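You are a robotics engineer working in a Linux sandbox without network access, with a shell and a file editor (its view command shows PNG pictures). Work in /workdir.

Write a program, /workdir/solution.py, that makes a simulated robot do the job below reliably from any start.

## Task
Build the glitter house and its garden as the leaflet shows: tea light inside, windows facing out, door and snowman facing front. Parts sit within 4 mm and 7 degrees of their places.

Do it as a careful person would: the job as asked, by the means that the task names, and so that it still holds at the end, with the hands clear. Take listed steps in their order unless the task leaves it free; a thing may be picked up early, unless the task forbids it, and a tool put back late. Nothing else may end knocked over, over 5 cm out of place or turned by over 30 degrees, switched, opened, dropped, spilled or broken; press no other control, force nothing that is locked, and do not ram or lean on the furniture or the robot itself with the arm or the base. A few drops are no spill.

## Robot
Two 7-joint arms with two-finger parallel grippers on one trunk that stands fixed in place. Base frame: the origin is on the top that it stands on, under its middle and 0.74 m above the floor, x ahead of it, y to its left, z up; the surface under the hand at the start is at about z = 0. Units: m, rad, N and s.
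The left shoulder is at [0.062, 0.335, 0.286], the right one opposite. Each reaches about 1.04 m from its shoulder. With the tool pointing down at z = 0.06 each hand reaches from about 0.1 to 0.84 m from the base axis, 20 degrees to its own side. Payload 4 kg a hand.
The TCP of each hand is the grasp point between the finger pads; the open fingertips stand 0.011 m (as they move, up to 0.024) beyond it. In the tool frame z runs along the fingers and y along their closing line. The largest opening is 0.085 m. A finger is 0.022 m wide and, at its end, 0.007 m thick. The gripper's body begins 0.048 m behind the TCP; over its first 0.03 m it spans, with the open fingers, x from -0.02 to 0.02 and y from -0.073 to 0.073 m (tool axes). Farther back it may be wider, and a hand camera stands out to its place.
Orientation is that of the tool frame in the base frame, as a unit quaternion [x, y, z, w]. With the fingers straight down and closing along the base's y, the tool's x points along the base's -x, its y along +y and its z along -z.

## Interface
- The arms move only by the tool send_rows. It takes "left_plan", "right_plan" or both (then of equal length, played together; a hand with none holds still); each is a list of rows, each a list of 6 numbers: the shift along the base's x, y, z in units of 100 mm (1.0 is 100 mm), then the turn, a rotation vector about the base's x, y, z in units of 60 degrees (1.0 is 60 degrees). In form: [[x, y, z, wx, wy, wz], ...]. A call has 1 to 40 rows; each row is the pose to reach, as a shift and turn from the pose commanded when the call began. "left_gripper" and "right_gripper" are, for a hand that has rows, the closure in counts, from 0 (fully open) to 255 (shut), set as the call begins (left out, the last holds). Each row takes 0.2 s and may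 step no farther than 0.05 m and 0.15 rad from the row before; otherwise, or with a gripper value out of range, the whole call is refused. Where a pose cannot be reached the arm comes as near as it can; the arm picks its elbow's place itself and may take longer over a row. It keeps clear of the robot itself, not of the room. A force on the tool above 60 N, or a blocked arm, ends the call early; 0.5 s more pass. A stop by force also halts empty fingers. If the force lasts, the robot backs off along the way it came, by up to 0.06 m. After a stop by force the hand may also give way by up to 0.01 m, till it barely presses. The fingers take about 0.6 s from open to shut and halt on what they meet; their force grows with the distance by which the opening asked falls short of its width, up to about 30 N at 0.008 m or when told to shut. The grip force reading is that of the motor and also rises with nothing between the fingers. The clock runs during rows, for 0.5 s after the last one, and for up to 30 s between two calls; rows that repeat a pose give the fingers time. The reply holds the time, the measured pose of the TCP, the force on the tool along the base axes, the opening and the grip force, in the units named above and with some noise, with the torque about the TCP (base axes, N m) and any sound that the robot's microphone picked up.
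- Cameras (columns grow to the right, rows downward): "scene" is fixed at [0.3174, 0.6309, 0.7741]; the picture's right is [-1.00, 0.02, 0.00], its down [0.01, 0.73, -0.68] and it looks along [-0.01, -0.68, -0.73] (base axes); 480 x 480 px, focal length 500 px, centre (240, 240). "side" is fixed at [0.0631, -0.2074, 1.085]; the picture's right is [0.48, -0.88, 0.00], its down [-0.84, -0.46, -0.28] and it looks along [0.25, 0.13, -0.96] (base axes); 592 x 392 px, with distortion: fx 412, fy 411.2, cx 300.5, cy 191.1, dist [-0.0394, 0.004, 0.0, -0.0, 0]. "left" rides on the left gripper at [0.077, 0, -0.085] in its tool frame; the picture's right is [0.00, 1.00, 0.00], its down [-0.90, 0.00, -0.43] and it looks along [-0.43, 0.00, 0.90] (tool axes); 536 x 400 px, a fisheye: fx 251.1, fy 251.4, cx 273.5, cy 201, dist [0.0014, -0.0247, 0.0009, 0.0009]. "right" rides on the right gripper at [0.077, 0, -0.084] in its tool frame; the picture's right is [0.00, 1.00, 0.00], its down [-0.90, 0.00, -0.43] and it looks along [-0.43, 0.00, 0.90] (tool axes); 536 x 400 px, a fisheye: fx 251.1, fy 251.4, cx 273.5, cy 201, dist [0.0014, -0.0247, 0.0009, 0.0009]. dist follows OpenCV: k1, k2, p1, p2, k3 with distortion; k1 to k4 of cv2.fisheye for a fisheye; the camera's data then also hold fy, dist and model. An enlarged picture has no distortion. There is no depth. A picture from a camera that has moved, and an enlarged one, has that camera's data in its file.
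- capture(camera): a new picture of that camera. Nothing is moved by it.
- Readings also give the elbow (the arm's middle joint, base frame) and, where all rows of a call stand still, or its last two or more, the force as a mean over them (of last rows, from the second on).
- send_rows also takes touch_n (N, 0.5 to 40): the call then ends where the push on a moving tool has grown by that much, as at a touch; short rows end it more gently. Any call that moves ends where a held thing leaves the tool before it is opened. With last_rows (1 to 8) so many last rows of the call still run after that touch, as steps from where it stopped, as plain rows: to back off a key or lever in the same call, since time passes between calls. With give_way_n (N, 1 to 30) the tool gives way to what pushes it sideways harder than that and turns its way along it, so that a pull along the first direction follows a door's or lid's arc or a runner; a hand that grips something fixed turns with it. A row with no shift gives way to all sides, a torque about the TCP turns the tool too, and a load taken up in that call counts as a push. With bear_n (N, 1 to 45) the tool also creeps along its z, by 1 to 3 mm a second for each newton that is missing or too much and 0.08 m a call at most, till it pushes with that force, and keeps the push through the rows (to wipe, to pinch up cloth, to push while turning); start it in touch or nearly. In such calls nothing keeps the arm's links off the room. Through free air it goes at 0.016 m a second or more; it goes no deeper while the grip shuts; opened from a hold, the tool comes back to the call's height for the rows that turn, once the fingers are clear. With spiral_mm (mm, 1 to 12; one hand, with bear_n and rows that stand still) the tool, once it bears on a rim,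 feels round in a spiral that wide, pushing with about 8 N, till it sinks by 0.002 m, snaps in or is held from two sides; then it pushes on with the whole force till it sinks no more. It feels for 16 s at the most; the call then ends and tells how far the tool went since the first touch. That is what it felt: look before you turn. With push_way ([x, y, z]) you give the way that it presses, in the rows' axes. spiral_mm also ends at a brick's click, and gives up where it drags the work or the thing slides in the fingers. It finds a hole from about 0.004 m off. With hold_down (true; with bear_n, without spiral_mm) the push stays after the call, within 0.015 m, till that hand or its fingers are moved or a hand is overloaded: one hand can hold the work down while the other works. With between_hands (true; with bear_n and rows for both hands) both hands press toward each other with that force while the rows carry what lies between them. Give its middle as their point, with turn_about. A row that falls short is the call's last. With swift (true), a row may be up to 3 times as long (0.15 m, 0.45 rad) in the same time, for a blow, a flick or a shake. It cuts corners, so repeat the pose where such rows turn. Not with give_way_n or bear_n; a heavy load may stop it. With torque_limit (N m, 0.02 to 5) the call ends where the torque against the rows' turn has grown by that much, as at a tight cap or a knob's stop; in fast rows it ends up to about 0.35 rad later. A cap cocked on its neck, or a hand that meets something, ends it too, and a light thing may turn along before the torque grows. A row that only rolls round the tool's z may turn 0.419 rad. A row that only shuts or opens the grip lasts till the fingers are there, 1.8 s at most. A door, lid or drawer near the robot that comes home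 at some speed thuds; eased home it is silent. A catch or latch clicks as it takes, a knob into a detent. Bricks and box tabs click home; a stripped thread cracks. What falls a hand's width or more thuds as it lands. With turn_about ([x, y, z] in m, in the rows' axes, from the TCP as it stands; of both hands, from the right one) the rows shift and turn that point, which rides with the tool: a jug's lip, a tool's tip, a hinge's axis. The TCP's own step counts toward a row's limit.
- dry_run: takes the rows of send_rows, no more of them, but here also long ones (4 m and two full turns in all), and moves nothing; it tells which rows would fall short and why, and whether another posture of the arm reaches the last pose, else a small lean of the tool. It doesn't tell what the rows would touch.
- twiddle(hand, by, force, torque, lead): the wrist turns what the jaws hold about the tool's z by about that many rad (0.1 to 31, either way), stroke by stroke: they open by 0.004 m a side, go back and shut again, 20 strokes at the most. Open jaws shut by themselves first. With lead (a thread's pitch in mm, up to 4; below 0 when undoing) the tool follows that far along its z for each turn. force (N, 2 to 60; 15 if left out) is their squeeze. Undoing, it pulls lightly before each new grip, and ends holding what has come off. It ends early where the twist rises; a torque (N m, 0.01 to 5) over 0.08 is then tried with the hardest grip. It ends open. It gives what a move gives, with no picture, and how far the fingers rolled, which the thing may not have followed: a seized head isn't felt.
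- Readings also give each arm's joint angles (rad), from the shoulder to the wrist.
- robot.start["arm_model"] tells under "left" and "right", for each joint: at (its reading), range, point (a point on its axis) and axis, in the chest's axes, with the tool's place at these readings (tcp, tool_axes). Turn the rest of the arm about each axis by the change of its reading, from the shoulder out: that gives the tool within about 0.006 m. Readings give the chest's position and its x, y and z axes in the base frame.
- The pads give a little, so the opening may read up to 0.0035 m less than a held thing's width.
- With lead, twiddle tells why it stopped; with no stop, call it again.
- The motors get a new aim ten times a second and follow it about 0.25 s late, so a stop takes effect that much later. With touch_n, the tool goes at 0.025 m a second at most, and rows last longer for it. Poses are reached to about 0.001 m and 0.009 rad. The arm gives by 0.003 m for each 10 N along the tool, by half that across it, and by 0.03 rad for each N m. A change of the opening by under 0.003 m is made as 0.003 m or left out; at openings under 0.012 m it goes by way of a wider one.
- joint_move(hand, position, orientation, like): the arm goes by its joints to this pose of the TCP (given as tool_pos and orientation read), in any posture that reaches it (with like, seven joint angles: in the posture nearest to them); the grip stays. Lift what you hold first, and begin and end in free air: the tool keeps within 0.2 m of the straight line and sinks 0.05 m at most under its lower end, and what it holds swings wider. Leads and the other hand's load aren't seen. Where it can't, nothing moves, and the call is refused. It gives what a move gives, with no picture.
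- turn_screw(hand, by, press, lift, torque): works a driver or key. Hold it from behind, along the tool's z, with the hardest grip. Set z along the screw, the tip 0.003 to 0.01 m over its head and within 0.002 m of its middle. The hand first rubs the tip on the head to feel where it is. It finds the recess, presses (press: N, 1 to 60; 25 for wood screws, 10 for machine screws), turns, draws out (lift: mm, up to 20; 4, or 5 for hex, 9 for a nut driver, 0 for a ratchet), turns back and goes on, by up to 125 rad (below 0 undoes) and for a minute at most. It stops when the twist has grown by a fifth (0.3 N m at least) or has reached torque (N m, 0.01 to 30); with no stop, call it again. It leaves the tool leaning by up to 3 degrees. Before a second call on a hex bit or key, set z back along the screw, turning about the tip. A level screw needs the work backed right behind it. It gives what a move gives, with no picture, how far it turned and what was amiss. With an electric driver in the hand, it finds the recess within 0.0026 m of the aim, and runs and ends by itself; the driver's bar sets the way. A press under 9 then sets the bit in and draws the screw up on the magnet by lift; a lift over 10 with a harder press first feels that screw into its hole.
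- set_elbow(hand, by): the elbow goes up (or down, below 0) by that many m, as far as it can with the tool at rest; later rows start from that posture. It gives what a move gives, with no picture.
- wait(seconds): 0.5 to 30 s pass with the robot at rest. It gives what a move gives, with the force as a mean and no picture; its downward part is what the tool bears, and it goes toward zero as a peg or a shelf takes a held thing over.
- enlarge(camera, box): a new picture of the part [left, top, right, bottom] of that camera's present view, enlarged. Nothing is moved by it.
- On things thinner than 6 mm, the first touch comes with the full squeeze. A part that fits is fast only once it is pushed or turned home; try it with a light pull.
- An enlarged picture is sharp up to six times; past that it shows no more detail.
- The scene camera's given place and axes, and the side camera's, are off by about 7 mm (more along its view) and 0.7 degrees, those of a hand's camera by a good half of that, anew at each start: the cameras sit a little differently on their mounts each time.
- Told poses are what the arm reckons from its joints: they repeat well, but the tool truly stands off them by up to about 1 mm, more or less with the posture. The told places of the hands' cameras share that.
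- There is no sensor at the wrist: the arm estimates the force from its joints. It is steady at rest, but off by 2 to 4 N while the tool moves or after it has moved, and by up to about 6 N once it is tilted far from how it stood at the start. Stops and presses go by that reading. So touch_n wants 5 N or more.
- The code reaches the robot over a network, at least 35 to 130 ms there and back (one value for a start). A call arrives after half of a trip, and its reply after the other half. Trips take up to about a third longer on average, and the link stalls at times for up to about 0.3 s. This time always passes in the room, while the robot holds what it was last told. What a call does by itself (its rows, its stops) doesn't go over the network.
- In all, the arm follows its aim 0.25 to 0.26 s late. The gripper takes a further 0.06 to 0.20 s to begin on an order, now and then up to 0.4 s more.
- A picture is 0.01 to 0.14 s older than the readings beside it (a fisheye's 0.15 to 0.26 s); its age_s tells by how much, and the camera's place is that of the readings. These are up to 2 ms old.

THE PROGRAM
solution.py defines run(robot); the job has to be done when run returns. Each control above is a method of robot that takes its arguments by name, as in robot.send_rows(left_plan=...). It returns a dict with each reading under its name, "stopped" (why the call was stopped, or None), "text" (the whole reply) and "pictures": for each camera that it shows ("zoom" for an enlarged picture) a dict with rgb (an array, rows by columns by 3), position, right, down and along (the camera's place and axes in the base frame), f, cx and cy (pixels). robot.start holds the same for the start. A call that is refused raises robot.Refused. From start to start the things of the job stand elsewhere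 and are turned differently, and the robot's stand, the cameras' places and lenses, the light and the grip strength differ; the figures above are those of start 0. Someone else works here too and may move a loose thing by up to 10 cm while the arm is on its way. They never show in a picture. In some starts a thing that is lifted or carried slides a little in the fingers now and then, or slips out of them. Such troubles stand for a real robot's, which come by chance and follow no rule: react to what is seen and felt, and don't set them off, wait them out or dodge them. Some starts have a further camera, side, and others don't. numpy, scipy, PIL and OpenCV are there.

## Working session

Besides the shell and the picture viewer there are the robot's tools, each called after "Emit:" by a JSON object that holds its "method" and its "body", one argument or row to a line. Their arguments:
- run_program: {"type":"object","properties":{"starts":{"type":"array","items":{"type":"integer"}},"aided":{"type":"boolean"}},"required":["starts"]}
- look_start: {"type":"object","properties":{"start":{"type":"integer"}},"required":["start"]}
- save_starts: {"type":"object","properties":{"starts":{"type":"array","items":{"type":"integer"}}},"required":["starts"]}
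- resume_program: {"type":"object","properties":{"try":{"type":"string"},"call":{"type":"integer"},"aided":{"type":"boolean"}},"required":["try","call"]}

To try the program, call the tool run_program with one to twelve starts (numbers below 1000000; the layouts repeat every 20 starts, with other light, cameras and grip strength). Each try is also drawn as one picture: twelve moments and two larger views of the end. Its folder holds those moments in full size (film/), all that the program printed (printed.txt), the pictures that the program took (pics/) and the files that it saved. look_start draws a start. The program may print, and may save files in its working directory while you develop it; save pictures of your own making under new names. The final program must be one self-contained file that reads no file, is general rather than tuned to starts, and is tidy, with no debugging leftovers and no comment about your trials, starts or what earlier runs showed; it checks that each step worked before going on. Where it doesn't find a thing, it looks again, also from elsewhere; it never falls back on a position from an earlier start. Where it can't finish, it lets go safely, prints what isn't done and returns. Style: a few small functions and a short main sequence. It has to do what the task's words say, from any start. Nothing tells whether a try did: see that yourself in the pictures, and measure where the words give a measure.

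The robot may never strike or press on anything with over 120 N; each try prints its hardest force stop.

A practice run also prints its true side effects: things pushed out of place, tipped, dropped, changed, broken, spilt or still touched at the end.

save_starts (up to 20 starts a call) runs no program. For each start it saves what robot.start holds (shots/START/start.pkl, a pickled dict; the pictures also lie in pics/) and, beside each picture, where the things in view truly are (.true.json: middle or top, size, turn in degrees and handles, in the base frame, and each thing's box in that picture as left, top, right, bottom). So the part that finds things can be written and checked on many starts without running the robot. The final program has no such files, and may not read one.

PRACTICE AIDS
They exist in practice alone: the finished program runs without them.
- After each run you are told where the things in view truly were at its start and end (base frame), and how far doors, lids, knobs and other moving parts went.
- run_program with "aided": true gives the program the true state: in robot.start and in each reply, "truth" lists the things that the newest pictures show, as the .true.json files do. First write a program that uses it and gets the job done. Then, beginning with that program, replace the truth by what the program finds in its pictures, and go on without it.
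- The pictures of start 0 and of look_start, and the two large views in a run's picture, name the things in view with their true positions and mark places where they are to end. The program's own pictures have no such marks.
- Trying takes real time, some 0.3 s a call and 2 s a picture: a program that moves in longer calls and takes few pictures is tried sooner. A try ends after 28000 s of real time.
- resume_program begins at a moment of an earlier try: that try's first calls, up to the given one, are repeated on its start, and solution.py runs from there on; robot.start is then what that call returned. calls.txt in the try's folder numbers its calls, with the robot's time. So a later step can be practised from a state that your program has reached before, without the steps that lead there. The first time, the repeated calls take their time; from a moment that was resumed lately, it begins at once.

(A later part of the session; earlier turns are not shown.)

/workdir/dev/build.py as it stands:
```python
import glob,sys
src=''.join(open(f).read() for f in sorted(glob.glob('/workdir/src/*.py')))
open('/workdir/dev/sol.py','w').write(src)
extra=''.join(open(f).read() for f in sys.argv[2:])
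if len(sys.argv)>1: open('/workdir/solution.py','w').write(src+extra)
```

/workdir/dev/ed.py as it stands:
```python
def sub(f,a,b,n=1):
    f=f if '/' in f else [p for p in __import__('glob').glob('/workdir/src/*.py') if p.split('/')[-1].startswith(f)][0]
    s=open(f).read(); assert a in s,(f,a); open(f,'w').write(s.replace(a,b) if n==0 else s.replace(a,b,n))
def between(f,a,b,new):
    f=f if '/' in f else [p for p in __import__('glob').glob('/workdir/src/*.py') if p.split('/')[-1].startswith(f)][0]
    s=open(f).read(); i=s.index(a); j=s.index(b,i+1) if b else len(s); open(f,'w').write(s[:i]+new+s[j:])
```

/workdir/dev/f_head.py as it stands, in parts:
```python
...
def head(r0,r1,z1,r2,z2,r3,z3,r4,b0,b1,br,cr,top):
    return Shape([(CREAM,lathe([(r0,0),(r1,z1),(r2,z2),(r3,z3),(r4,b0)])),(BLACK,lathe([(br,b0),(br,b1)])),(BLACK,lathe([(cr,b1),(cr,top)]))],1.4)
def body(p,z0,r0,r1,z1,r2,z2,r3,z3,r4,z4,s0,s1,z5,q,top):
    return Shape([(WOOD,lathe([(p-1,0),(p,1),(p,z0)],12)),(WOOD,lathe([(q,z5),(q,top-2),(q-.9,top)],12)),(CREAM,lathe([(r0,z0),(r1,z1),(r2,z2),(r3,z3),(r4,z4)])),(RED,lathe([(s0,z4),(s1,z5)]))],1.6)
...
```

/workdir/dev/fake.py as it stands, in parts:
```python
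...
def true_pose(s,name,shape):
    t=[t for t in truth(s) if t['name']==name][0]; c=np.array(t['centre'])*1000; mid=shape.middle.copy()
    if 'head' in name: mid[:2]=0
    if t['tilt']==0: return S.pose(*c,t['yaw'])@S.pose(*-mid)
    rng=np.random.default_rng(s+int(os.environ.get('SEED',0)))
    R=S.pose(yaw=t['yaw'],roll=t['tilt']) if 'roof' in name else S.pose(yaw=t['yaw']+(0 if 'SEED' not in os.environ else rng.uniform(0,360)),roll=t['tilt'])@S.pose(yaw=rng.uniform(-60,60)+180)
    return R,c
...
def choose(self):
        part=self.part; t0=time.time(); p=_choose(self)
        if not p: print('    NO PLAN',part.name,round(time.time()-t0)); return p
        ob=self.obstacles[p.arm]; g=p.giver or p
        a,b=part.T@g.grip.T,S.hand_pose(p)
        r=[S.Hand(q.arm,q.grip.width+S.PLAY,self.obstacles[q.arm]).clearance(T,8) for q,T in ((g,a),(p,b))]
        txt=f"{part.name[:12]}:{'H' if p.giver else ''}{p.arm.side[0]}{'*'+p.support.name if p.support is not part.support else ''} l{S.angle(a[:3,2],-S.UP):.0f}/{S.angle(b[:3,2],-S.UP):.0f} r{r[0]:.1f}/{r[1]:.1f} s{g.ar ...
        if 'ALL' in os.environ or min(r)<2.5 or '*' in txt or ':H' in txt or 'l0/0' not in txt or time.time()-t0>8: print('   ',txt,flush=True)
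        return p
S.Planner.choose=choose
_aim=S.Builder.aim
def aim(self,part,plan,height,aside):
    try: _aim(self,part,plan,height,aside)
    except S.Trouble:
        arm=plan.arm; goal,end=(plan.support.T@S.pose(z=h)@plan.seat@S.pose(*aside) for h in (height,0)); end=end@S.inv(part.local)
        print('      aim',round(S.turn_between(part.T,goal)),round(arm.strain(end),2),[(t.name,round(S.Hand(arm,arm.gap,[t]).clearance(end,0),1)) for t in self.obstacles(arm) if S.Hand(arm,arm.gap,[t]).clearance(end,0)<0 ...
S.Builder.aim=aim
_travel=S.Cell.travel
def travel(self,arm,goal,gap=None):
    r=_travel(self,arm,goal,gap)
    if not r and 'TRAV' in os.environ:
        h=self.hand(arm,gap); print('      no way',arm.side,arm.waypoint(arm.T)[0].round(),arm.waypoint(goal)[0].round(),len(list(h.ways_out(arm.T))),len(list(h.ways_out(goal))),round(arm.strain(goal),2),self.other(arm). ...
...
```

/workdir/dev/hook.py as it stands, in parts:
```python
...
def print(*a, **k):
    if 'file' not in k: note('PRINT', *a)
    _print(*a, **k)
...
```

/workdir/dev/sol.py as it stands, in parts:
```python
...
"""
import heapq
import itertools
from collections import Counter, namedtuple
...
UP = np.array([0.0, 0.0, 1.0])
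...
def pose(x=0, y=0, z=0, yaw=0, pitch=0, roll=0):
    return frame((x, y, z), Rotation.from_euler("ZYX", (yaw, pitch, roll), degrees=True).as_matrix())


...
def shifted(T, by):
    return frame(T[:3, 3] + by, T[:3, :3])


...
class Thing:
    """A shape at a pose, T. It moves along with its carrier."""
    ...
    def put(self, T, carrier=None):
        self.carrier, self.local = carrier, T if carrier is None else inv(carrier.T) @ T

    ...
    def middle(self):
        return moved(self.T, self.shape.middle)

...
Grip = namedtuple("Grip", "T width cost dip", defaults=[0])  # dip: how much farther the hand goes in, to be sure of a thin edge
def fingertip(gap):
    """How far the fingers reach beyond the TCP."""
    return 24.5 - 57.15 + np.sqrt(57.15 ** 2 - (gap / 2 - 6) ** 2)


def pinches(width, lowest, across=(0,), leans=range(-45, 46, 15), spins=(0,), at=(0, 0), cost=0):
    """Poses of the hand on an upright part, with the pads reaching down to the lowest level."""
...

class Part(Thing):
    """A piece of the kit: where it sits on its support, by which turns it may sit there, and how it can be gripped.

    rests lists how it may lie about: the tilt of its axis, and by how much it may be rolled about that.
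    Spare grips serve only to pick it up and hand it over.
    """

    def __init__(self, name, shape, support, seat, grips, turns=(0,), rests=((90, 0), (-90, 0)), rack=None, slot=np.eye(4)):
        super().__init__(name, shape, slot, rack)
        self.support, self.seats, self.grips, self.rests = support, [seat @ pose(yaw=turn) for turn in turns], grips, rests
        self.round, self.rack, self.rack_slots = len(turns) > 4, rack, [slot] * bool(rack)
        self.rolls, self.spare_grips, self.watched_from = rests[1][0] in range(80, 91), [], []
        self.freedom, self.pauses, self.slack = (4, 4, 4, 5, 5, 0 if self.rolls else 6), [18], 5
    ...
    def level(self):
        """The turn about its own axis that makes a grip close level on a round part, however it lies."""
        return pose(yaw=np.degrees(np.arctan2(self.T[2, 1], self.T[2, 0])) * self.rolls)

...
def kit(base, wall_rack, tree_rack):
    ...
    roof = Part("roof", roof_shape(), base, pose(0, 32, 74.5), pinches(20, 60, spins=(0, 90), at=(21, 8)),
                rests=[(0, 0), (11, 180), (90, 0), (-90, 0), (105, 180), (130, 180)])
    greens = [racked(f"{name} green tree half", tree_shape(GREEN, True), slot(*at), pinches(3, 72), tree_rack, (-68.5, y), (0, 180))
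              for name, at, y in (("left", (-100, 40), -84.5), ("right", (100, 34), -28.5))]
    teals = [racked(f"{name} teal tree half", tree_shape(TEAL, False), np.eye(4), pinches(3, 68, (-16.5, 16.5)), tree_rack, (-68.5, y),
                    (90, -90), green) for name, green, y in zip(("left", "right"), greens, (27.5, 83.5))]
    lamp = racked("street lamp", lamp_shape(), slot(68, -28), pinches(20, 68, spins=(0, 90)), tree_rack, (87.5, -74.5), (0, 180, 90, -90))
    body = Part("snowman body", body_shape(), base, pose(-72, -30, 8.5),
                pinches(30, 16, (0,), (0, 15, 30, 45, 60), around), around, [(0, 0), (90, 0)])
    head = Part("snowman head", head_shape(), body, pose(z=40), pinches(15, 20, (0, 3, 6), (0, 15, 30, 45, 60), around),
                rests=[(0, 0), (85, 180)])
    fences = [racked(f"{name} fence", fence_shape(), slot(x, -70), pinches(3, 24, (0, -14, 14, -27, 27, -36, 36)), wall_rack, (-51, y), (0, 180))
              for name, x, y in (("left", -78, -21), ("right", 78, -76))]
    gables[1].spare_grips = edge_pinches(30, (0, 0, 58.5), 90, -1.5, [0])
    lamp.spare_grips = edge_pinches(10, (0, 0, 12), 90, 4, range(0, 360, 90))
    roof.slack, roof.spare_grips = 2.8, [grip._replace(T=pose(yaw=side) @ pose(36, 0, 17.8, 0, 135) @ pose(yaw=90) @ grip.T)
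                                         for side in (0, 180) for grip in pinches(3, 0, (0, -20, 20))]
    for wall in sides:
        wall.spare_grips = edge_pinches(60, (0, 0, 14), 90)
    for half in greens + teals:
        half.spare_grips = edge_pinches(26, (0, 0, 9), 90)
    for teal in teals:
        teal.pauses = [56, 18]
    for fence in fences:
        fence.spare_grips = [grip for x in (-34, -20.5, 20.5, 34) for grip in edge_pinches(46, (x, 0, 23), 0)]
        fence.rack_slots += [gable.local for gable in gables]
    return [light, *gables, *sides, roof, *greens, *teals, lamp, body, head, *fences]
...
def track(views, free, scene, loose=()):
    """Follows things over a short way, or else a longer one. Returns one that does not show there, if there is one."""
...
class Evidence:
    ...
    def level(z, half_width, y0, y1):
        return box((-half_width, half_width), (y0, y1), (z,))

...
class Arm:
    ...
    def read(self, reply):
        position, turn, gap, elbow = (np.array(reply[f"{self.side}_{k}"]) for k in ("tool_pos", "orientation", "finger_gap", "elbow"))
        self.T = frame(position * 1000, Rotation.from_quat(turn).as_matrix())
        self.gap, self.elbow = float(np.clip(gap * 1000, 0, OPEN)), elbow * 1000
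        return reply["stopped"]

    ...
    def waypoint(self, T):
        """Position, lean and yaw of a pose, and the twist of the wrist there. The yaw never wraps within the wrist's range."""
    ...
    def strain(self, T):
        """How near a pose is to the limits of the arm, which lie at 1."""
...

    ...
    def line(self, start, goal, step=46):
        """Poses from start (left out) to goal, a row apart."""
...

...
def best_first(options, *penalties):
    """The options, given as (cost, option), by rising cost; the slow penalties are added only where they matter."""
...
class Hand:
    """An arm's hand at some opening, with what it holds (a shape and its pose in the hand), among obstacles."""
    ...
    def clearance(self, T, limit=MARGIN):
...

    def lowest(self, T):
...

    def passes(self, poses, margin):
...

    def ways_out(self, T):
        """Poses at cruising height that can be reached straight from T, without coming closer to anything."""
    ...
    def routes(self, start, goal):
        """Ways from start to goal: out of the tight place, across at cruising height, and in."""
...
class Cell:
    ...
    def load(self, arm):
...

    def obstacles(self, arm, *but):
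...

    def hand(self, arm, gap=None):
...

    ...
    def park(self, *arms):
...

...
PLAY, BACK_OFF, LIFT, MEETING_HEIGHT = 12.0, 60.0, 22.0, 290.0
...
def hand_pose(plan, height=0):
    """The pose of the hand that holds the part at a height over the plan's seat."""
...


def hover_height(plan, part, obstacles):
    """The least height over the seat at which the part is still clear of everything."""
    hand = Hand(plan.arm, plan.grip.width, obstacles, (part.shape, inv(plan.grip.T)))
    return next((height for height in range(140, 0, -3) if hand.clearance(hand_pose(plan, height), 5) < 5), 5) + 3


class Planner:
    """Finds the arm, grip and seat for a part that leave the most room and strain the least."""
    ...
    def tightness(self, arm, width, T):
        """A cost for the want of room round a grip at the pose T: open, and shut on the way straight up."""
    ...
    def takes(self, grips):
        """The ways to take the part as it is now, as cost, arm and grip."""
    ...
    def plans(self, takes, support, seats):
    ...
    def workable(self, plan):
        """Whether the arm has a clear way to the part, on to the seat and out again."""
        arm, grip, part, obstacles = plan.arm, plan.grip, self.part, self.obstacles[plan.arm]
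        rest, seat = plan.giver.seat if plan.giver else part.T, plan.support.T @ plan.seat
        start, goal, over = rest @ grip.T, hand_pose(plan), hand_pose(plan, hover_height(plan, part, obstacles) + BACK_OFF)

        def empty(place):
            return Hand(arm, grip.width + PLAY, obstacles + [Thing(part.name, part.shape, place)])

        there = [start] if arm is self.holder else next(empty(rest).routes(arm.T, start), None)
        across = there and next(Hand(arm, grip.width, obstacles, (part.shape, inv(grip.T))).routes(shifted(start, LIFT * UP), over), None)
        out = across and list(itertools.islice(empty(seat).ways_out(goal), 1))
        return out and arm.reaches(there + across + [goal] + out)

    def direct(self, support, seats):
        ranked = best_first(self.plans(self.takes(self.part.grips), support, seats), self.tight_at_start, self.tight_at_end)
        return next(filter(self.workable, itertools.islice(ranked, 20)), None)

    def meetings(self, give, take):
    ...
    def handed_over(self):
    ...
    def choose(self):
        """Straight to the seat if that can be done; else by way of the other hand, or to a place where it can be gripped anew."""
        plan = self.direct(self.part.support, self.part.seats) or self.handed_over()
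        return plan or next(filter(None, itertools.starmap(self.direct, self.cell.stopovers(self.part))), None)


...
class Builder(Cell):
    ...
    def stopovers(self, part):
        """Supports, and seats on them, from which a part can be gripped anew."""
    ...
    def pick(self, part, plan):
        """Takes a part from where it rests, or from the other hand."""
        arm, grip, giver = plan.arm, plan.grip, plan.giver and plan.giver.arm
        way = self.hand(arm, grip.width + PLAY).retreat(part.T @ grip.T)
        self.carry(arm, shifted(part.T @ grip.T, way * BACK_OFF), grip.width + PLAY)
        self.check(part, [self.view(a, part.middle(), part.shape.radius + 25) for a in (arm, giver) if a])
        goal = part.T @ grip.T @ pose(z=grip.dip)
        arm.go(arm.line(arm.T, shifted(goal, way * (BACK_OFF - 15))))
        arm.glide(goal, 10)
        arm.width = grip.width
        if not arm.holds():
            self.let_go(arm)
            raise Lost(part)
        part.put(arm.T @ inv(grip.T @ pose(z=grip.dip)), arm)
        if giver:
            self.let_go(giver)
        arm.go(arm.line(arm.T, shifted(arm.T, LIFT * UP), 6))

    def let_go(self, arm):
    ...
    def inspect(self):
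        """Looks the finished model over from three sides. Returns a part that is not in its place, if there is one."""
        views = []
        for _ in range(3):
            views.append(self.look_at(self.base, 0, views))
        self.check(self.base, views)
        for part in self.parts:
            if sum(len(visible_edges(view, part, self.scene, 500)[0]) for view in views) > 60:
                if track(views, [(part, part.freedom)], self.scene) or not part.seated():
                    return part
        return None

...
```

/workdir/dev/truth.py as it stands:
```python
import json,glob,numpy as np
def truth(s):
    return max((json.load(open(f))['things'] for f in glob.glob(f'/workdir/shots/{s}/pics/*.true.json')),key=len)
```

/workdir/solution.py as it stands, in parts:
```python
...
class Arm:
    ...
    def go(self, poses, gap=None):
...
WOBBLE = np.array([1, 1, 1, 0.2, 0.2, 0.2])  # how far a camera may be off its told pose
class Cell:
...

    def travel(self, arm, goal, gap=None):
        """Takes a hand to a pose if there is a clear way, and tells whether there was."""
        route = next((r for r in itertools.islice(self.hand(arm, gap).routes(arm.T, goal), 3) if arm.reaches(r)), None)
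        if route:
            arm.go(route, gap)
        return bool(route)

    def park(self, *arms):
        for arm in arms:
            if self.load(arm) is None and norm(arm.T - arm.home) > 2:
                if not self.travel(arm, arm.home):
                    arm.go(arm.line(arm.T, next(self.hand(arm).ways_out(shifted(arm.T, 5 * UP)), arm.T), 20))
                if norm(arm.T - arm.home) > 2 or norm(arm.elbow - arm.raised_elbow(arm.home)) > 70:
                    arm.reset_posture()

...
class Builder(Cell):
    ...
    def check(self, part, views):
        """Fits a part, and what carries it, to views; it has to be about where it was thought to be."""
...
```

View /workdir/runs/014_start18/pics/000_left.png

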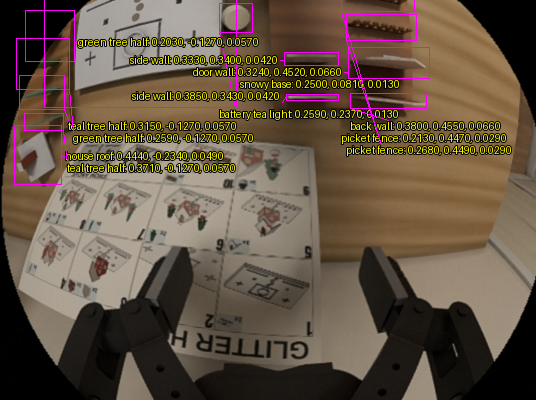

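```bash
cd /workdir; ls runs/; ls runs/0{04,05,06,07,08,09,10}* 2>/dev/null | head -40; grep -l "" runs/*18*/log.txt runs/*58*/log.txt runs/*_start17*/log.txt 2>/dev/null
```

```text
002_start0
003_start0
004_start0
005_start0
006_start7
007_start1
007_start12
007_start16
007_start18
007_start30
007_start9
008_start7
008_start8
009_start20
010_start41
010_start42
010_start44
010_start45
010_start46
010_start49
010_start50
010_start52
010_start54
010_start56
010_start58
010_start59
011_start13
011_start15
011_start3
011_start7
012_start1
012_start13
012_start15
012_start3
012_start7
012_start8
013_start1
013_start13
013_start3
013_start7
013_start8
014_start18
runs/004_start0:
calls.txt
film
film.png
pics
printed.txt
solution.py

runs/005_start0:
a.pkl
calls.txt
film
film.png
pics
printed.txt
solution.py

runs/006_start7:
calls.txt
film
film.png
pics
printed.txt
solution.py

runs/007_start1:
calls.txt
film
film.png
log.pkl
pics
printed.txt
solution.py

runs/007_start12:
calls.txt
film
film.png
log.pkl
pics
```

```bash
cd /workdir; ls runs/010_start58; for s in 58 45 50 41 42 44 52; do echo $s; grep -h -E "examine.*(tea light|snowman)" runs/010_start$s/*.txt | grep -E "t(8|9|13)[0-9]/" | tail -1 | cut -c1-200; done; python3 - <<'E'
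import json
for s in (5,17,18,10):
    import glob
    for f in glob.glob(f'/workdir/shots/{s}/pics/*.true.json'):
        for t in json.load(open(f)) if isinstance(json.load(open(f)),list) else json.load(open(f)).get('things',[]):
            if t['name'] in ('battery tea light','snowman body') and t['tilt']>10: print(s,f[-20:],t)
E
```

```text
calls.txt
film
film.png
log.pkl
pics
printed.txt
solution.py
58
45
50
41
42
44
52
5 s/000_side.true.json {'name': 'snowman body', 'centre': [0.479, -0.235, 0.015], 'size': [0.03, 0.03, 0.049], 'yaw': -84.0, 'tilt': 90, 'foot_top_z': [-0.005, 0.035], 'box': [389, 168, 402, 185]}
5 /000_scene.true.json {'name': 'snowman body', 'centre': [0.479, -0.235, 0.015], 'size': [0.03, 0.03, 0.049], 'yaw': -84.0, 'tilt': 90, 'foot_top_z': [-0.005, 0.035], 'box': [137, 193, 159, 206]}
5 /000_right.true.json {'name': 'snowman body', 'centre': [0.479, -0.235, 0.015], 'size': [0.03, 0.03, 0.049], 'yaw': -84.0, 'tilt': 90, 'foot_top_z': [-0.005, 0.035], 'box': [292, 133, 311, 163]}
5 s/000_left.true.json {'name': 'snowman body', 'centre': [0.479, -0.235, 0.015], 'size': [0.03, 0.03, 0.049], 'yaw': -84.0, 'tilt': 90, 'foot_top_z': [-0.005, 0.035], 'box': [112, 187, 126, 209]}
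17 s/000_side.true.json {'name': 'battery tea light', 'centre': [0.184, 0.213, 0.019], 'size': [0.038, 0.038, 0.037], 'yaw': 171.0, 'tilt': 91, 'foot_top_z': [-0.004, 0.041], 'box': [292, 229, 302, 238]}
17 /000_scene.true.json {'name': 'battery tea light', 'centre': [0.184, 0.213, 0.019], 'size': [0.038, 0.038, 0.037], 'yaw': 171.0, 'tilt': 91, 'foot_top_z': [-0.004, 0.041], 'box': [241, 310, 266, 333]}
17 /000_right.true.json {'name': 'battery tea light', 'centre': [0.184, 0.213, 0.019], 'size': [0.038, 0.038, 0.037], 'yaw': 171.0, 'tilt': 91, 'foot_top_z': [-0.004, 0.041], 'box': [455, 1, 496, 44]}
17 s/000_left.true.json {'name': 'battery tea light', 'centre': [0.184, 0.213, 0.019], 'size': [0.038, 0.038, 0.037], 'yaw': 171.0, 'tilt': 91, 'foot_top_z': [-0.004, 0.041], 'box': [248, 0, 275, 23]}
18 s/000_side.true.json {'name': 'battery tea light', 'centre': [0.259, 0.237, 0.013], 'size': [0.038, 0.038, 0.037], 'yaw': -19.0, 'tilt': 131, 'foot_top_z': [-0.02, 0.045], 'box': [242, 204, 256, 218]}
18 /000_scene.true.json {'name': 'battery tea light', 'centre': [0.259, 0.237, 0.013], 'size': [0.038, 0.038, 0.037], 'yaw': -19.0, 'tilt': 131, 'foot_top_z': [-0.02, 0.045], 'box': [219, 238, 237, 253]}
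18 /000_right.true.json {'name': 'battery tea light', 'centre': [0.259, 0.237, 0.013], 'size': [0.038, 0.038, 0.037], 'yaw': -19.0, 'tilt': 131, 'foot_top_z': [-0.02, 0.045], 'box': [455, 39, 486, 73]}
18 s/000_left.true.json {'name': 'battery tea light', 'centre': [0.259, 0.237, 0.013], 'size': [0.038, 0.038, 0.037], 'yaw': -19.0, 'tilt': 131, 'foot_top_z': [-0.02, 0.045], 'box': [219, 3, 252, 32]}
10 s/000_side.true.json {'name': 'battery tea light', 'centre': [0.305, 0.159, 0.019], 'size': [0.038, 0.038, 0.037], 'yaw': 4.0, 'tilt': 91, 'foot_top_z': [-0.004, 0.041], 'box': [224, 185, 241, 202]}
10 /000_scene.true.json {'name': 'battery tea light', 'centre': [0.305, 0.159, 0.019], 'size': [0.038, 0.038, 0.037], 'yaw': 4.0, 'tilt': 91, 'foot_top_z': [-0.004, 0.041]}
10 /000_right.true.json {'name': 'battery tea light', 'centre': [0.305, 0.159, 0.019], 'size': [0.038, 0.038, 0.037], 'yaw': 4.0, 'tilt': 91, 'foot_top_z': [-0.004, 0.041], 'box': [492, 70, 517, 102]}
10 s/000_left.true.json {'name': 'battery tea light', 'centre': [0.305, 0.159, 0.019], 'size': [0.038, 0.038, 0.037], 'yaw': 4.0, 'tilt': 91, 'foot_top_z': [-0.004, 0.041], 'box': [297, 30, 327, 58]}
```

```bash
cd /workdir; cat dev/surv.py | head -20; head -c 1500 runs/010_start45/printed.txt
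```

```text
from draw import *
from truth import truth
import pickle,time
STARTS=[41,42,44,45,46,49,50,52,54,56,58,59]
def survey(s):
    log,start=pickle.load(open(f'/workdir/runs/010_start{s}/log.pkl','rb'))
    class R: pass
    R.start=start
    arms={h:S.Arm(R,h) for h in('left','right')}; views=[]
    for side,p,st in log:
        for a,(T,g,e) in zip(arms.values(),st): a.T,a.gap,a.elbow=T,g,e
        views.append(S.View(p,arms[side],[q for a in arms.values() for q in a.parts()]+(S.trunk() if hasattr(S,'trunk') else [])))
    return arms,views
def outline(v,things,size=536,gamma=0.75,k=2):
    g=np.stack(np.meshgrid(np.arange(0,536,k),np.arange(0,536,k)),-1).reshape(-1,2).astype(float)
    r,c,n=S.cast(v.T[:3,3],v.rays(g),things); m=cv2.resize(c.reshape(536//k,-1).astype(np.uint8),(536,536),interpolation=cv2.INTER_NEAREST)
    im=(255*(v.raw/255.)**gamma).astype(np.uint8); im[cv2.Canny(m*18,5,10)>0]=(0,255,255)
    return cv2.resize(np.ascontiguousarray(im[::-1,::-1]),(size,size),interpolation=cv2.INTER_AREA)
4.2 [-0.175, 0.211, 0.012, 1.543, -0.005, 1.391, -1.381] 4.2 [-0.176, 0.209, 0.003, 1.548, 0.002, 1.384, -1.393] 
```

```bash
cd /workdir/dev; python3 - <<'E'
from ed import *
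sub('a','import heapq\n','import copy\nimport heapq\n')
sub('b','''class Part(Thing):''','''def waist_pinches(width, level, depth):
    """Poses of the hand all round a part that rolls, with the fingertips down to a depth past its axis at some level."""
    return [Grip(pose(z=level, pitch=lean) @ pose(z=depth - fingertip(width), yaw=flip), width, 2) for lean in range(0, 360, 15) for flip in (0, 180)]


class Part(Thing):''')
sub('b','''    for wall in sides:
        wall.spare''','''    light.spare_grips, body.spare_grips = waist_pinches(38, 9, 10), waist_pinches(30, 25, 8)
    head.spare_grips = waist_pinches(22, 8.8, 6) + waist_pinches(15, 26, 5)
    for wall in sides:
        wall.spare''')
sub('b','Spare grips serve only to pick it up and hand it over.','Spare grips serve only to pick it up, to be gripped anew.')
sub('g','''    def direct(self, support, seats):
        ranked = best_first(self.plans(self.takes(self.part.grips), support, seats), self.tight_at_start, self.tight_at_end)
        return next(filter(self.workable, itertools.islice(ranked, 20)), None)
''','''    def best(self, grips, support, seats, *penalties):
        ranked = best_first(self.plans(self.takes(grips), support, seats), self.tight_at_start, self.tight_at_end, *penalties)
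        return next(filter(self.workable, itertools.islice(ranked, 20)), None)

    def direct(self):
        return self.best(self.part.grips, self.part.support, self.part.seats)

    def dead_end(self, plan):
        """A cost that bars a stopover from which the part cannot go straight to its seat."""
        key = plan.seat.tobytes()
        if key not in self.rooms:
            onward = copy.copy(self)
            onward.part, onward.holder = copy.copy(self.part), None
            onward.part.put(plan.support.T @ plan.seat)
            self.rooms[key] = 0 if onward.direct() else np.inf
        return self.rooms[key]

    def by_stopover(self):
        grips = self.part.grips + self.part.spare_grips
        return next(filter(None, (self.best(grips, *stopover, self.dead_end) for stopover in self.cell.stopovers(self.part))), None)
''')
sub('g','''        """Straight to the seat if that can be done; else by way of the other hand, or to a place where it can be gripped anew."""
        plan = self.direct(self.part.support, self.part.seats) or self.handed_over()
        return plan or next(filter(None, itertools.starmap(self.direct, self.cell.stopovers(self.part))), None)
''','''        """Straight to the seat if that can be done; else to a place where it can be gripped anew, or by way of the other hand."""
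        return self.direct() or self.by_stopover() or self.handed_over()
''')
sub('h','''            self.let_go(giver)
''','''            self.let_go(giver)
            self.park(giver)
''')
E
python3 build.py; export OMP_NUM_THREADS=1; (for k in 0 1 2 3; do SEED=$k ONLY='tea l' timeout 250 python3 -u fake.py 17 18 2>&1 | grep -v tour; done) > /tmp/a.txt & (ONLY='fence' timeout 200 python3 -u fake.py 14 16 19 2>&1; for k in 0 1 2 3; do SEED=$k ONLY='body' timeout 100 python3 -u fake.py 5 2>&1| grep -v tour; done ) > /tmp/b.txt; wait; cut -c1-150 /tmp/a.txt /tmp/b.txt | uniq | head -90
```

```text
    NO PLAN tea light 3
   STUCK there is no way to grip the tea light
   clock 0 cpu 3
    NO PLAN tea light 1
   STUCK there is no way to grip the tea light
   clock 0 cpu 1
    NO PLAN tea light 4
   STUCK there is no way to grip the tea light
   clock 0 cpu 4
    NO PLAN tea light 1
   STUCK there is no way to grip the tea light
   clock 0 cpu 1
    tea light:r l31/60 r1.1/3.6 s0.94/0.69 h11 t1
   clock 51 cpu 2
    NO PLAN tea light 1
   STUCK there is no way to grip the tea light
   clock 0 cpu 1
    NO PLAN tea light 4
   STUCK there is no way to grip the tea light
   clock 0 cpu 4
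    NO PLAN tea light 2
   STUCK there is no way to grip the tea light
   clock 0 cpu 2
14 tour 
    right fence:r*wall rack l15/15 r8.0/8.0 s0.27/0.49 h20 t3
   clock 152 cpu 7
16 tour 
    left fence:Hr l45/15 r8.0/8.0 s0.54/0.66 h143 t2
    right fence:l l30/30 r8.0/8.0 s0.72/0.63 h20 t0
   clock 137 cpu 11
19 tour 
    left fence:r l15/15 r8.0/4.5 s0.73/0.42 h20 t1
    right fence:r*wall rack l30/30 r8.0/8.0 s0.08/0.27 h17 t1
    right fence:l l15/15 r8.0/8.0 s0.86/0.53 h20 t1
   clock 157 cpu 5
    snowman body:Hl l45/0 r2.2/5.8 s0.62/0.51 h17 t10
   clock 69 cpu 12
    NO PLAN snowman body 10
   STUCK there is no way to grip the snowman body
   clock 0 cpu 10
    NO PLAN snowman body 11
   STUCK there is no way to grip the snowman body
   clock 0 cpu 11
    snowman body:r*table l30/60 r2.4/8.0 s0.53/0.77 h8 t3
   clock 101 cpu 7
```

```bash
cd /workdir; python3 - <<'E'
import cv2,json,numpy as np,glob
rows=[]
for s,n in ((17,'battery tea light'),(18,'battery tea light'),(5,'snowman body')):
    row=[]
    for cam in ('scene','side','left' if s!=5 else 'right'):
        im=cv2.imread(f'shots/{s}/pics/000_{cam}.png'); t=[t for t in json.load(open(f'shots/{s}/pics/000_{cam}.true.json')) if t['name']==n][0]
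        b=t['box']; cx,cy=(b[0]+b[2])//2,(b[1]+b[3])//2; h=45
        im=cv2.copyMakeBorder(im,h,h,h,h,cv2.BORDER_CONSTANT); row.append(cv2.resize(im[cy:cy+2*h,cx:cx+2*h],(330,330),interpolation=cv2.INTER_CUBIC))
    rows.append(np.hstack(row))
cv2.imwrite('dev/pics/t.png',(255*(np.vstack(rows)/255.)**0.7).astype(np.uint8))
E
```

```text
Traceback (most recent call last):
  File "<stdin>", line 6, in <module>
TypeError: string indices must be integers, not 'str'
```

View /workdir/dev/pics/t.png

```text
The path /workdir/dev/pics/t.png does not exist. Please provide a valid path.
```

```bash
cd /workdir; grep -n "t.png" dev/snap.py; python3 - <<'E'
import cv2,json,numpy as np,glob
rows=[]
for s,n in ((17,'battery tea light'),(18,'battery tea light'),(5,'snowman body')):
    row=[]
    for cam in ('scene','side','left' if s!=5 else 'right'):
        im=cv2.imread(f'shots/{s}/pics/000_{cam}.png'); t=[t for t in json.load(open(f'shots/{s}/pics/000_{cam}.true.json'))['things'] if t['name']==n][0]
        b=t['box']; cx,cy=(b[0]+b[2])//2,(b[1]+b[3])//2; h=45
        im=cv2.copyMakeBorder(im,h,h,h,h,cv2.BORDER_CONSTANT); row.append(cv2.resize(im[cy:cy+2*h,cx:cx+2*h],(330,330),interpolation=cv2.INTER_CUBIC))
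    rows.append(np.hstack(row))
cv2.imwrite('pics/t.png',(255*(np.vstack(rows)/255.)**0.7).astype(np.uint8))
E
```

```text
(no output)
```

View /workdir/pics/t.png

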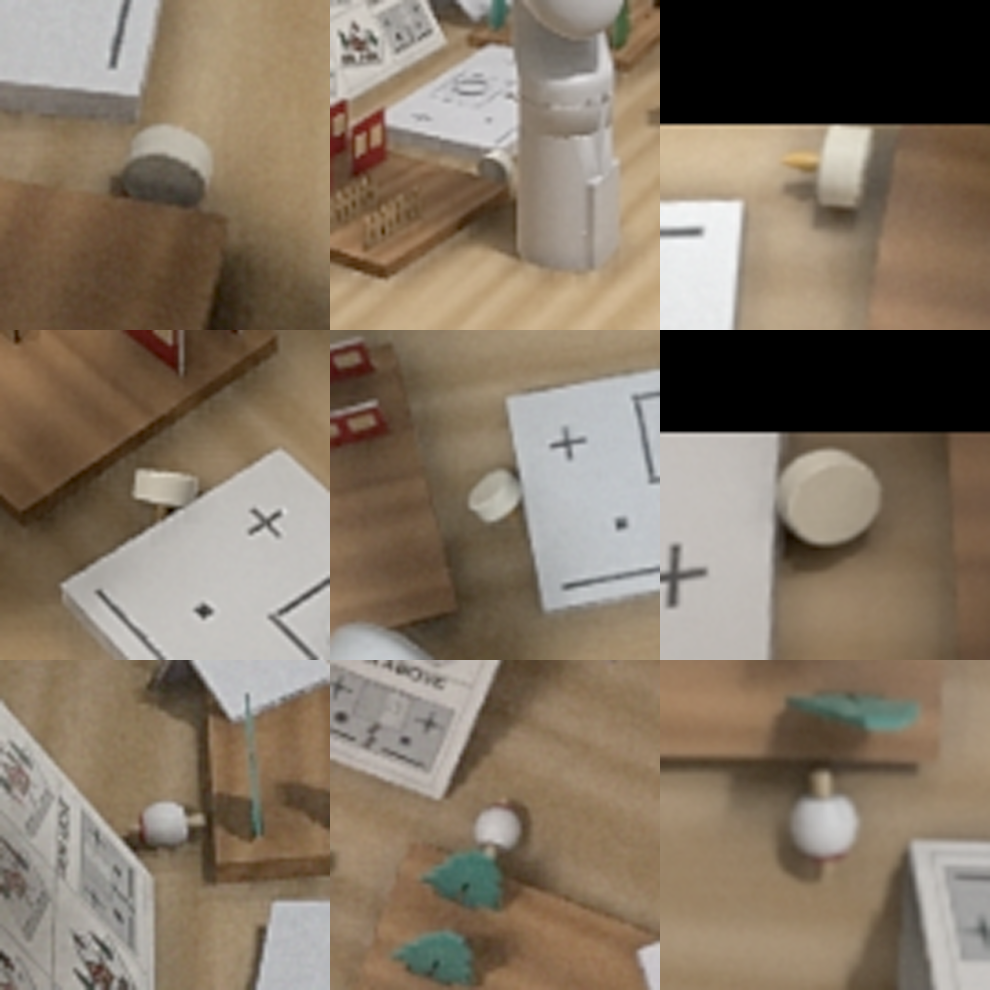

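```bash
cd /workdir/dev; python3 - <<'E'
s=open('fake.py').read()
s=s.replace("S.pose(yaw=t['yaw']+(0 if 'SEED' not in os.environ else rng.uniform(0,360)),roll","S.pose(yaw=t['yaw']+180*(s in (17,5))+(0 if 'SEED' not in os.environ else rng.uniform(-12,12)),roll")
s=s.replace("""        if not p: print('    NO PLAN',part.name,round(time.time()-t0)); return p
""","""        if not p:
            print('    NO PLAN',part.name,round(time.time()-t0),part.middle().round())
            if 'WHY' in os.environ:
                rows=[]
                for c,arm,g in self.takes(part.grips+part.spare_grips):
                    T=part.T@g.T; h=S.Hand(arm,g.width+S.PLAY,[]); low=h.lowest(T)
                    if low>0 and arm.strain(T)<1.1: rows.append((min((round(S.Hand(arm,g.width+S.PLAY,[t]).clearance(T,8),1),t.name) for t in self.obstacles[arm]),round(low),arm.side,round(arm.strain(T),2),arm.waypoint(T)[0][3:].round(),round(self.tightness(arm,g.width,T),1)))
                for r in sorted(rows,key=lambda r:-r[0][0])[:8]: print('     ',*r)
            return p
""")
open('fake.py','w').write(s)
E
export OMP_NUM_THREADS=1 WHY=1; (ONLY='tea l' timeout 250 python3 -u fake.py 17 18 10 2>&1 | grep -v tour) > /tmp/a.txt & (ONLY='body' timeout 100 python3 -u fake.py 5 2>&1| grep -v tour ) > /tmp/b.txt; wait; cat /tmp/a.txt /tmp/b.txt | sed 's/np.float64//' | cut -c1-150 | uniq | head -90
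```

```text
    tea light:l l46/45 r5.5/3.9 s0.52/0.73 h11 t1
   clock 49 cpu 2
    tea light:l*table l41/0 r2.2/8.0 s0.88/0.51 h8 t8
    tea light:l l45/45 r8.0/3.9 s0.71/0.50 h11 t6
   clock 100 cpu 17
    tea light:l l46/45 r8.0/3.9 s0.63/0.60 h11 t1
   clock 48 cpu 2
    snowman body:Hr l45/0 r2.4/5.8 s0.63/0.54 h17 t11
   clock 80 cpu 13
```

```bash
cd /workdir/dev; python3 - <<'E'
from ed import *
sub('b','''def waist_pinches(width, level, depth):
    """Poses of the hand all round a part that rolls, with the fingertips down to a depth past its axis at some level."""
    return [Grip(pose(z=level, pitch=lean) @ pose(z=depth - fingertip(width), yaw=flip), width, 2) for lean in range(0, 360, 15) for flip in (0, 180)]
''','''def waist_pinches(width, levels, depth):
    """Poses of the hand all round a part that rolls, with the fingertips down to a depth past its axis."""
    return [Grip(pose(z=level, pitch=lean) @ pose(z=depth - fingertip(width), yaw=flip), width, 2 + k)
            for k, level in enumerate(levels) for lean in range(0, 360, 15) for flip in (0, 180)]
''')
sub('b','waist_pinches(38, 9, 10), waist_pinches(30, 25, 8)','waist_pinches(38, (9, 3, 15), 7), waist_pinches(30, (25,), 8)')
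sub('b','waist_pinches(22, 8.8, 6) + waist_pinches(15, 26, 5)','waist_pinches(22, (8.8,), 6)')
s=open('fake.py').read()
s=s.replace("S.Planner.choose=choose\n","""S.Planner.choose=choose
if 'DEAD' in os.environ:
    _de=S.Planner.dead_end; _wk=S.Planner.workable
    def de(self,plan):
        new=plan.seat.tobytes() not in self.rooms; r=_de(self,plan)
        if new: print('      dead',r,plan.seat[:3,3].round(),plan.seat[:3,2].round(1))
        return r
    S.Planner.dead_end=de
    def wk(self,plan):
        r=_wk(self,plan); print('        workable',bool(r),plan.arm.side,plan.arm.waypoint(self.part.T@plan.grip.T)[0].round(),plan.arm.waypoint(S.hand_pose(plan))[0].round()); return r
    S.Planner.workable=wk
""")
open('fake.py','w').write(s)
E
python3 build.py; export OMP_NUM_THREADS=1 WHY=1; (ONLY='tea l' timeout 250 python3 -u fake.py 18 2>&1 | grep -v tour) > /tmp/a.txt & (DEAD=1 ONLY='body' timeout 100 python3 -u fake.py 5 2>&1| grep -v tour ) > /tmp/b.txt; wait; cat /tmp/a.txt /tmp/b.txt | sed 's/np.float64//; s/  */ /g' | cut -c1-150 | uniq | head -40
```

```text
 tea light:l*table l41/0 r4.2/8.0 s0.75/0.46 h5 t4
 tea light:l l60/30 r8.0/4.2 s0.88/0.46 h11 t1
 clock 105 cpu 7
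 dead inf [136. 0. 15.] [ 1. -0. 0.]
 dead inf [139. -12. 15.] [0.9 0.5 0. ]
 dead inf [148. -21. 15.] [0.5 0.9 0. ]
 dead inf [160. -25. 15.] [0. 1. 0.]
 dead inf [181. -12. 15.] [-0.9 0.5 0. ]
 dead inf [172. -21. 15.] [-0.5 0.9 0. ]
 dead inf [136. 80. 15.] [ 1. -0. 0.]
 dead inf [139. 68. 15.] [0.9 0.5 0. ]
 dead inf [148. 59. 15.] [0.5 0.9 0. ]
 dead inf [160. 55. 15.] [0. 1. 0.]
 dead inf [181. 68. 15.] [-0.9 0.5 0. ]
 dead inf [172. 59. 15.] [-0.5 0.9 0. ]
 dead inf [139. 12. 15.] [ 0.9 -0.5 0. ]
 dead inf [184. 80. 15.] [-1. 0. 0.]
 dead inf [184. -0. 15.] [-1. 0. 0.]
 dead inf [139. 92. 15.] [ 0.9 -0.5 0. ]
 dead inf [148. 21. 15.] [ 0.5 -0.9 0. ]
 dead inf [181. 92. 15.] [-0.9 -0.5 0. ]
 dead inf [148. 101. 15.] [ 0.5 -0.9 0. ]
 dead inf [181. 12. 15.] [-0.9 -0.5 0. ]
 dead inf [172. 21. 15.] [-0.5 -0.9 0. ]
 dead inf [160. 25. 15.] [ 0. -1. 0.]
 workable True left [ 468. -236. 26. 5. -45. 186.] [380. 14. 290. -67. -0. 90.]
 workable True right [ 494. -233. 15. -9. 90. 283.] [335. 92. 48. 0. 0. 321.]
 snowman body:Hr l45/0 r2.4/5.8 s0.63/0.54 h17 t11
 clock 80 cpu 13
```

```bash
cd /workdir/dev; python3 - <<'E'
from ed import *
sub('b','pinches(30, 16, (0,), (0, 15','pinches(30, 16, (0, 4), (0, 15')
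E
python3 build.py; export OMP_NUM_THREADS=1 WHY=1; (for k in 0 1; do SEED=$k ONLY='tea l' timeout 250 python3 -u fake.py 18 17 2>&1 | grep -v tour; done;  ALL=1 ONLY='left fence' python3 fake.py 16) > /tmp/a.txt & (for k in 0 1 2; do SEED=$k ONLY='body' timeout 100 python3 -u fake.py 5 2>&1| grep -v tour; done ) > /tmp/b.txt; wait; cat /tmp/a.txt /tmp/b.txt | sed 's/np.float64//; s/  */ /g' | cut -c1-150 | uniq | head -40
```

```text
 tea light:l*table l41/0 r3.7/8.0 s0.77/0.46 h8 t4
 tea light:l l45/45 r8.0/3.9 s0.70/0.71 h11 t1
 clock 110 cpu 8
 tea light:l l46/45 r7.8/3.9 s0.50/0.64 h11 t1
 clock 49 cpu 2
 tea light:l*table l41/0 r4.0/8.0 s0.77/0.46 h5 t4
 tea light:l l45/45 r8.0/3.9 s0.70/0.75 h11 t1
 clock 110 cpu 8
 tea light:l l46/45 r5.0/3.9 s0.54/0.67 h11 t1
 clock 49 cpu 2
16 tour 
 left fence:Hr l45/15 r8.0/8.0 s0.54/0.66 h143 t2
 clock 81 cpu 9
 snowman body:r*table l0/0 r5.0/8.0 s0.28/0.59 h8 t3
 snowman body:r l30/60 r3.6/5.1 s0.44/0.68 h17 t2
 clock 96 cpu 7
 snowman body:r*table l0/0 r8.0/8.0 s0.28/0.59 h5 t3
 snowman body:r l30/60 r3.5/5.1 s0.44/0.70 h17 t2
 clock 94 cpu 7
 snowman body:r*table l0/0 r8.0/8.0 s0.28/0.59 h8 t3
 snowman body:r l30/60 r3.6/4.4 s0.44/0.56 h143 t2
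 clock 109 cpu 7
```

```bash
cd /workdir/dev; python3 - <<'E'
s=open('fake.py').read()
s=s.replace("""        if 'ALL' in os.environ""","""        if S.hover_height(p,part,ob)>120: txt+=str([(t.name,round(S.Hand(p.arm,p.grip.width,[t],(part.shape,S.inv(p.grip.T))).clearance(S.hand_pose(p,140),5))) for t in ob if S.Hand(p.arm,p.grip.width,[t],(part.shape,S.inv(p.grip.T))).clearance(S.hand_pose(p,140),5)<5])+str(p.arm.waypoint(b)[0].round())
        if 'ALL' in os.environ""")
open('fake.py','w').write(s)
E
export OMP_NUM_THREADS=1; (ALL=1 ONLY='left fence' python3 fake.py 16) > /tmp/a.txt & (SEED=2 ONLY='body' timeout 100 python3 -u fake.py 5 2>&1| grep -v tour ) > /tmp/b.txt; wait; cat /tmp/a.txt /tmp/b.txt | sed 's/np.float64//; s/  */ /g' | cut -c1-150
```

```text
16 tour 
 left fence:Hr l45/15 r8.0/8.0 s0.54/0.66 h143 t2[('links', -3)][187. 190. 57. -15. 1. 267.]
 clock 81 cpu 9
 snowman body:r*table l0/0 r8.0/8.0 s0.28/0.59 h8 t3
 snowman body:r l30/60 r3.6/4.4 s0.44/0.56 h143 t2[('trunk', 4)][320. 91. 46. 3. -60. 183.]
 clock 109 cpu 7
```

```bash
cd /workdir/dev; python3 - <<'E'
from ed import *
sub('g','''    """The least height over the seat at which the part is still clear of everything."""
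    hand = Hand(plan.arm, plan.grip.width, obstacles, (part.shape, inv(plan.grip.T)))
    return next((height for height in range(140, 0, -3) if hand.clearance(hand_pose(plan, height), 5) < 5), 5) + 3
''','''    """The least height over the seat from which on the part and the hand are clear of everything."""
    hand = Hand(plan.arm, plan.grip.width, obstacles, (part.shape, inv(plan.grip.T)))
    clear = [hand.clearance(hand_pose(plan, height), 5) >= 5 for height in range(8, 160, 3)]
    return next((8 + 3 * k for k in range(len(clear)) if all(clear[k:k + 10])), 160)
''')
sub('g','''        start, goal, over = rest @ grip.T, hand_pose(plan), hand_pose(plan, hover_height(plan, part, obstacles) + BACK_OFF)

        def empty(place):
            return Hand(arm, grip.width + PLAY, obstacles + [Thing(part.name, part.shape, place)])

        there = [start] if arm is self.holder else next(empty(rest).routes(arm.T, start), None)
        across = there and next(Hand(arm, grip.width, obstacles, (part.shape, inv(grip.T))).routes(shifted(start, LIFT * UP), over), None)
        out = across and list(itertools.islice(empty(seat).ways_out(goal), 1))
''','''        hover, loaded = hover_height(plan, part, obstacles), Hand(arm, grip.width, obstacles, (part.shape, inv(grip.T)))
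        start, over, low, goal = rest @ grip.T, *(hand_pose(plan, height) for height in (hover + BACK_OFF, hover, 0))

        def empty(place):
            return Hand(arm, grip.width + PLAY, obstacles + [Thing(part.name, part.shape, place)])

        there = [start] if arm is self.holder else next(empty(rest).routes(arm.T, start), None)
        across = there and loaded.passes(arm.line(over, low, 15), 3) and next(loaded.routes(shifted(start, LIFT * UP), over), None)
        out = across and list(itertools.islice(empty(seat).ways_out(goal), 1))
''')
E
python3 build.py; export OMP_NUM_THREADS=1; (ALL=1 ONLY='fence' python3 fake.py 16; ALL=1 ONLY='wall,teal,roof' python3 fake.py 3) > /tmp/a.txt & (SEED=2 ONLY='body' timeout 100 python3 -u fake.py 5 2>&1| grep -v tour; ONLY=head python3 fake.py 1 2 10 0 4 ) > /tmp/b.txt; wait; cat /tmp/a.txt /tmp/b.txt | sed 's/np.float64//; s/  */ /g' | cut -c1-150
```

```text
16 tour 
 left fence:Hr l45/15 r8.0/8.0 s0.54/0.66 h20 t2
 right fence:l l30/30 r8.0/8.0 s0.72/0.63 h20 t0
 clock 127 cpu 8
3 tour 
 back wall:l l0/0 r8.0/8.0 s0.57/0.47 h20 t0
 door wall:l l0/0 r8.0/8.0 s0.60/0.43 h20 t0
 left wall:l l0/0 r8.0/8.0 s0.69/0.37 h86 t0
 right wall:l l0/0 r8.0/8.0 s0.49/0.43 h86 t0
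 roof:r l0/0 r8.0/8.0 s0.57/0.49 h14 t0
 left teal tr:r l0/0 r8.0/2.6 s0.69/0.52 h107 t1
 right teal t:r l0/0 r8.0/2.6 s0.67/0.37 h107 t0
 clock 409 cpu 12
 snowman body:r*table l0/0 r8.0/8.0 s0.28/0.59 h8 t4
 snowman body:r l30/60 r3.6/4.4 s0.44/0.56 h160 t2[('trunk', 4)][320. 91. 46. 3. -60. 183.]
 clock 110 cpu 8
1 tour 
 snowman head:r*table l22/60 r6.5/8.0 s0.54/0.87 h8 t2
 clock 95 cpu 5
2 tour 
 snowman head:r*table l22/60 r6.6/8.0 s0.75/0.76 h8 t2
 clock 109 cpu 6
10 tour 
 snowman head:l*table l40/45 r4.4/8.0 s0.61/0.51 h8 t3
 clock 96 cpu 6
0 tour 
 snowman head:r l40/45 r4.3/8.0 s0.76/0.68 h14 t0
 clock 46 cpu 2
4 tour 
 snowman head:r l67/15 r6.0/8.0 s0.94/0.50 h14 t1
 clock 46 cpu 3
```

```bash
cd /workdir/dev; python3 - <<'E'
from ed import *
sub('f','''    def travel(self, arm, goal, gap=None):
        """Takes a hand to a pose if there is a clear way, and tells whether there was."""
''','''    def rise(self, arm):
        arm.go(arm.line(arm.T, next(self.hand(arm).ways_out(shifted(arm.T, 5 * UP)), arm.T), 20))

    def travel(self, arm, goal, gap=None):
        """Takes a hand to a pose if there is a clear way, and tells whether there was."""
        if gap and gap > arm.gap + 5 and self.hand(arm, gap).clearance(arm.T, 10) < 10:
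            self.rise(arm)
''')
sub('f','''                    arm.go(arm.line(arm.T, next(self.hand(arm).ways_out(shifted(arm.T, 5 * UP)), arm.T), 20))
                if norm''','''                    self.rise(arm)
                if norm''')
sub('h','''        """Looks the finished model over from three sides. Returns a part that is not in its place, if there is one."""''',
'''        """Looks the finished model over from three sides. Returns a thing that is not in its place, if there is one."""''')
sub('h','''        self.check(self.base, views)
        for part''','''        if track(views, [(self.base, self.base.freedom)], self.scene, [([view], WOBBLE) for view in views[1:]]):
            return self.base
        for part''')
E
python3 build.py x hook.py; python3 -c "import ast;ast.parse(open('/workdir/solution.py').read())"
```

```text
(no output)
```

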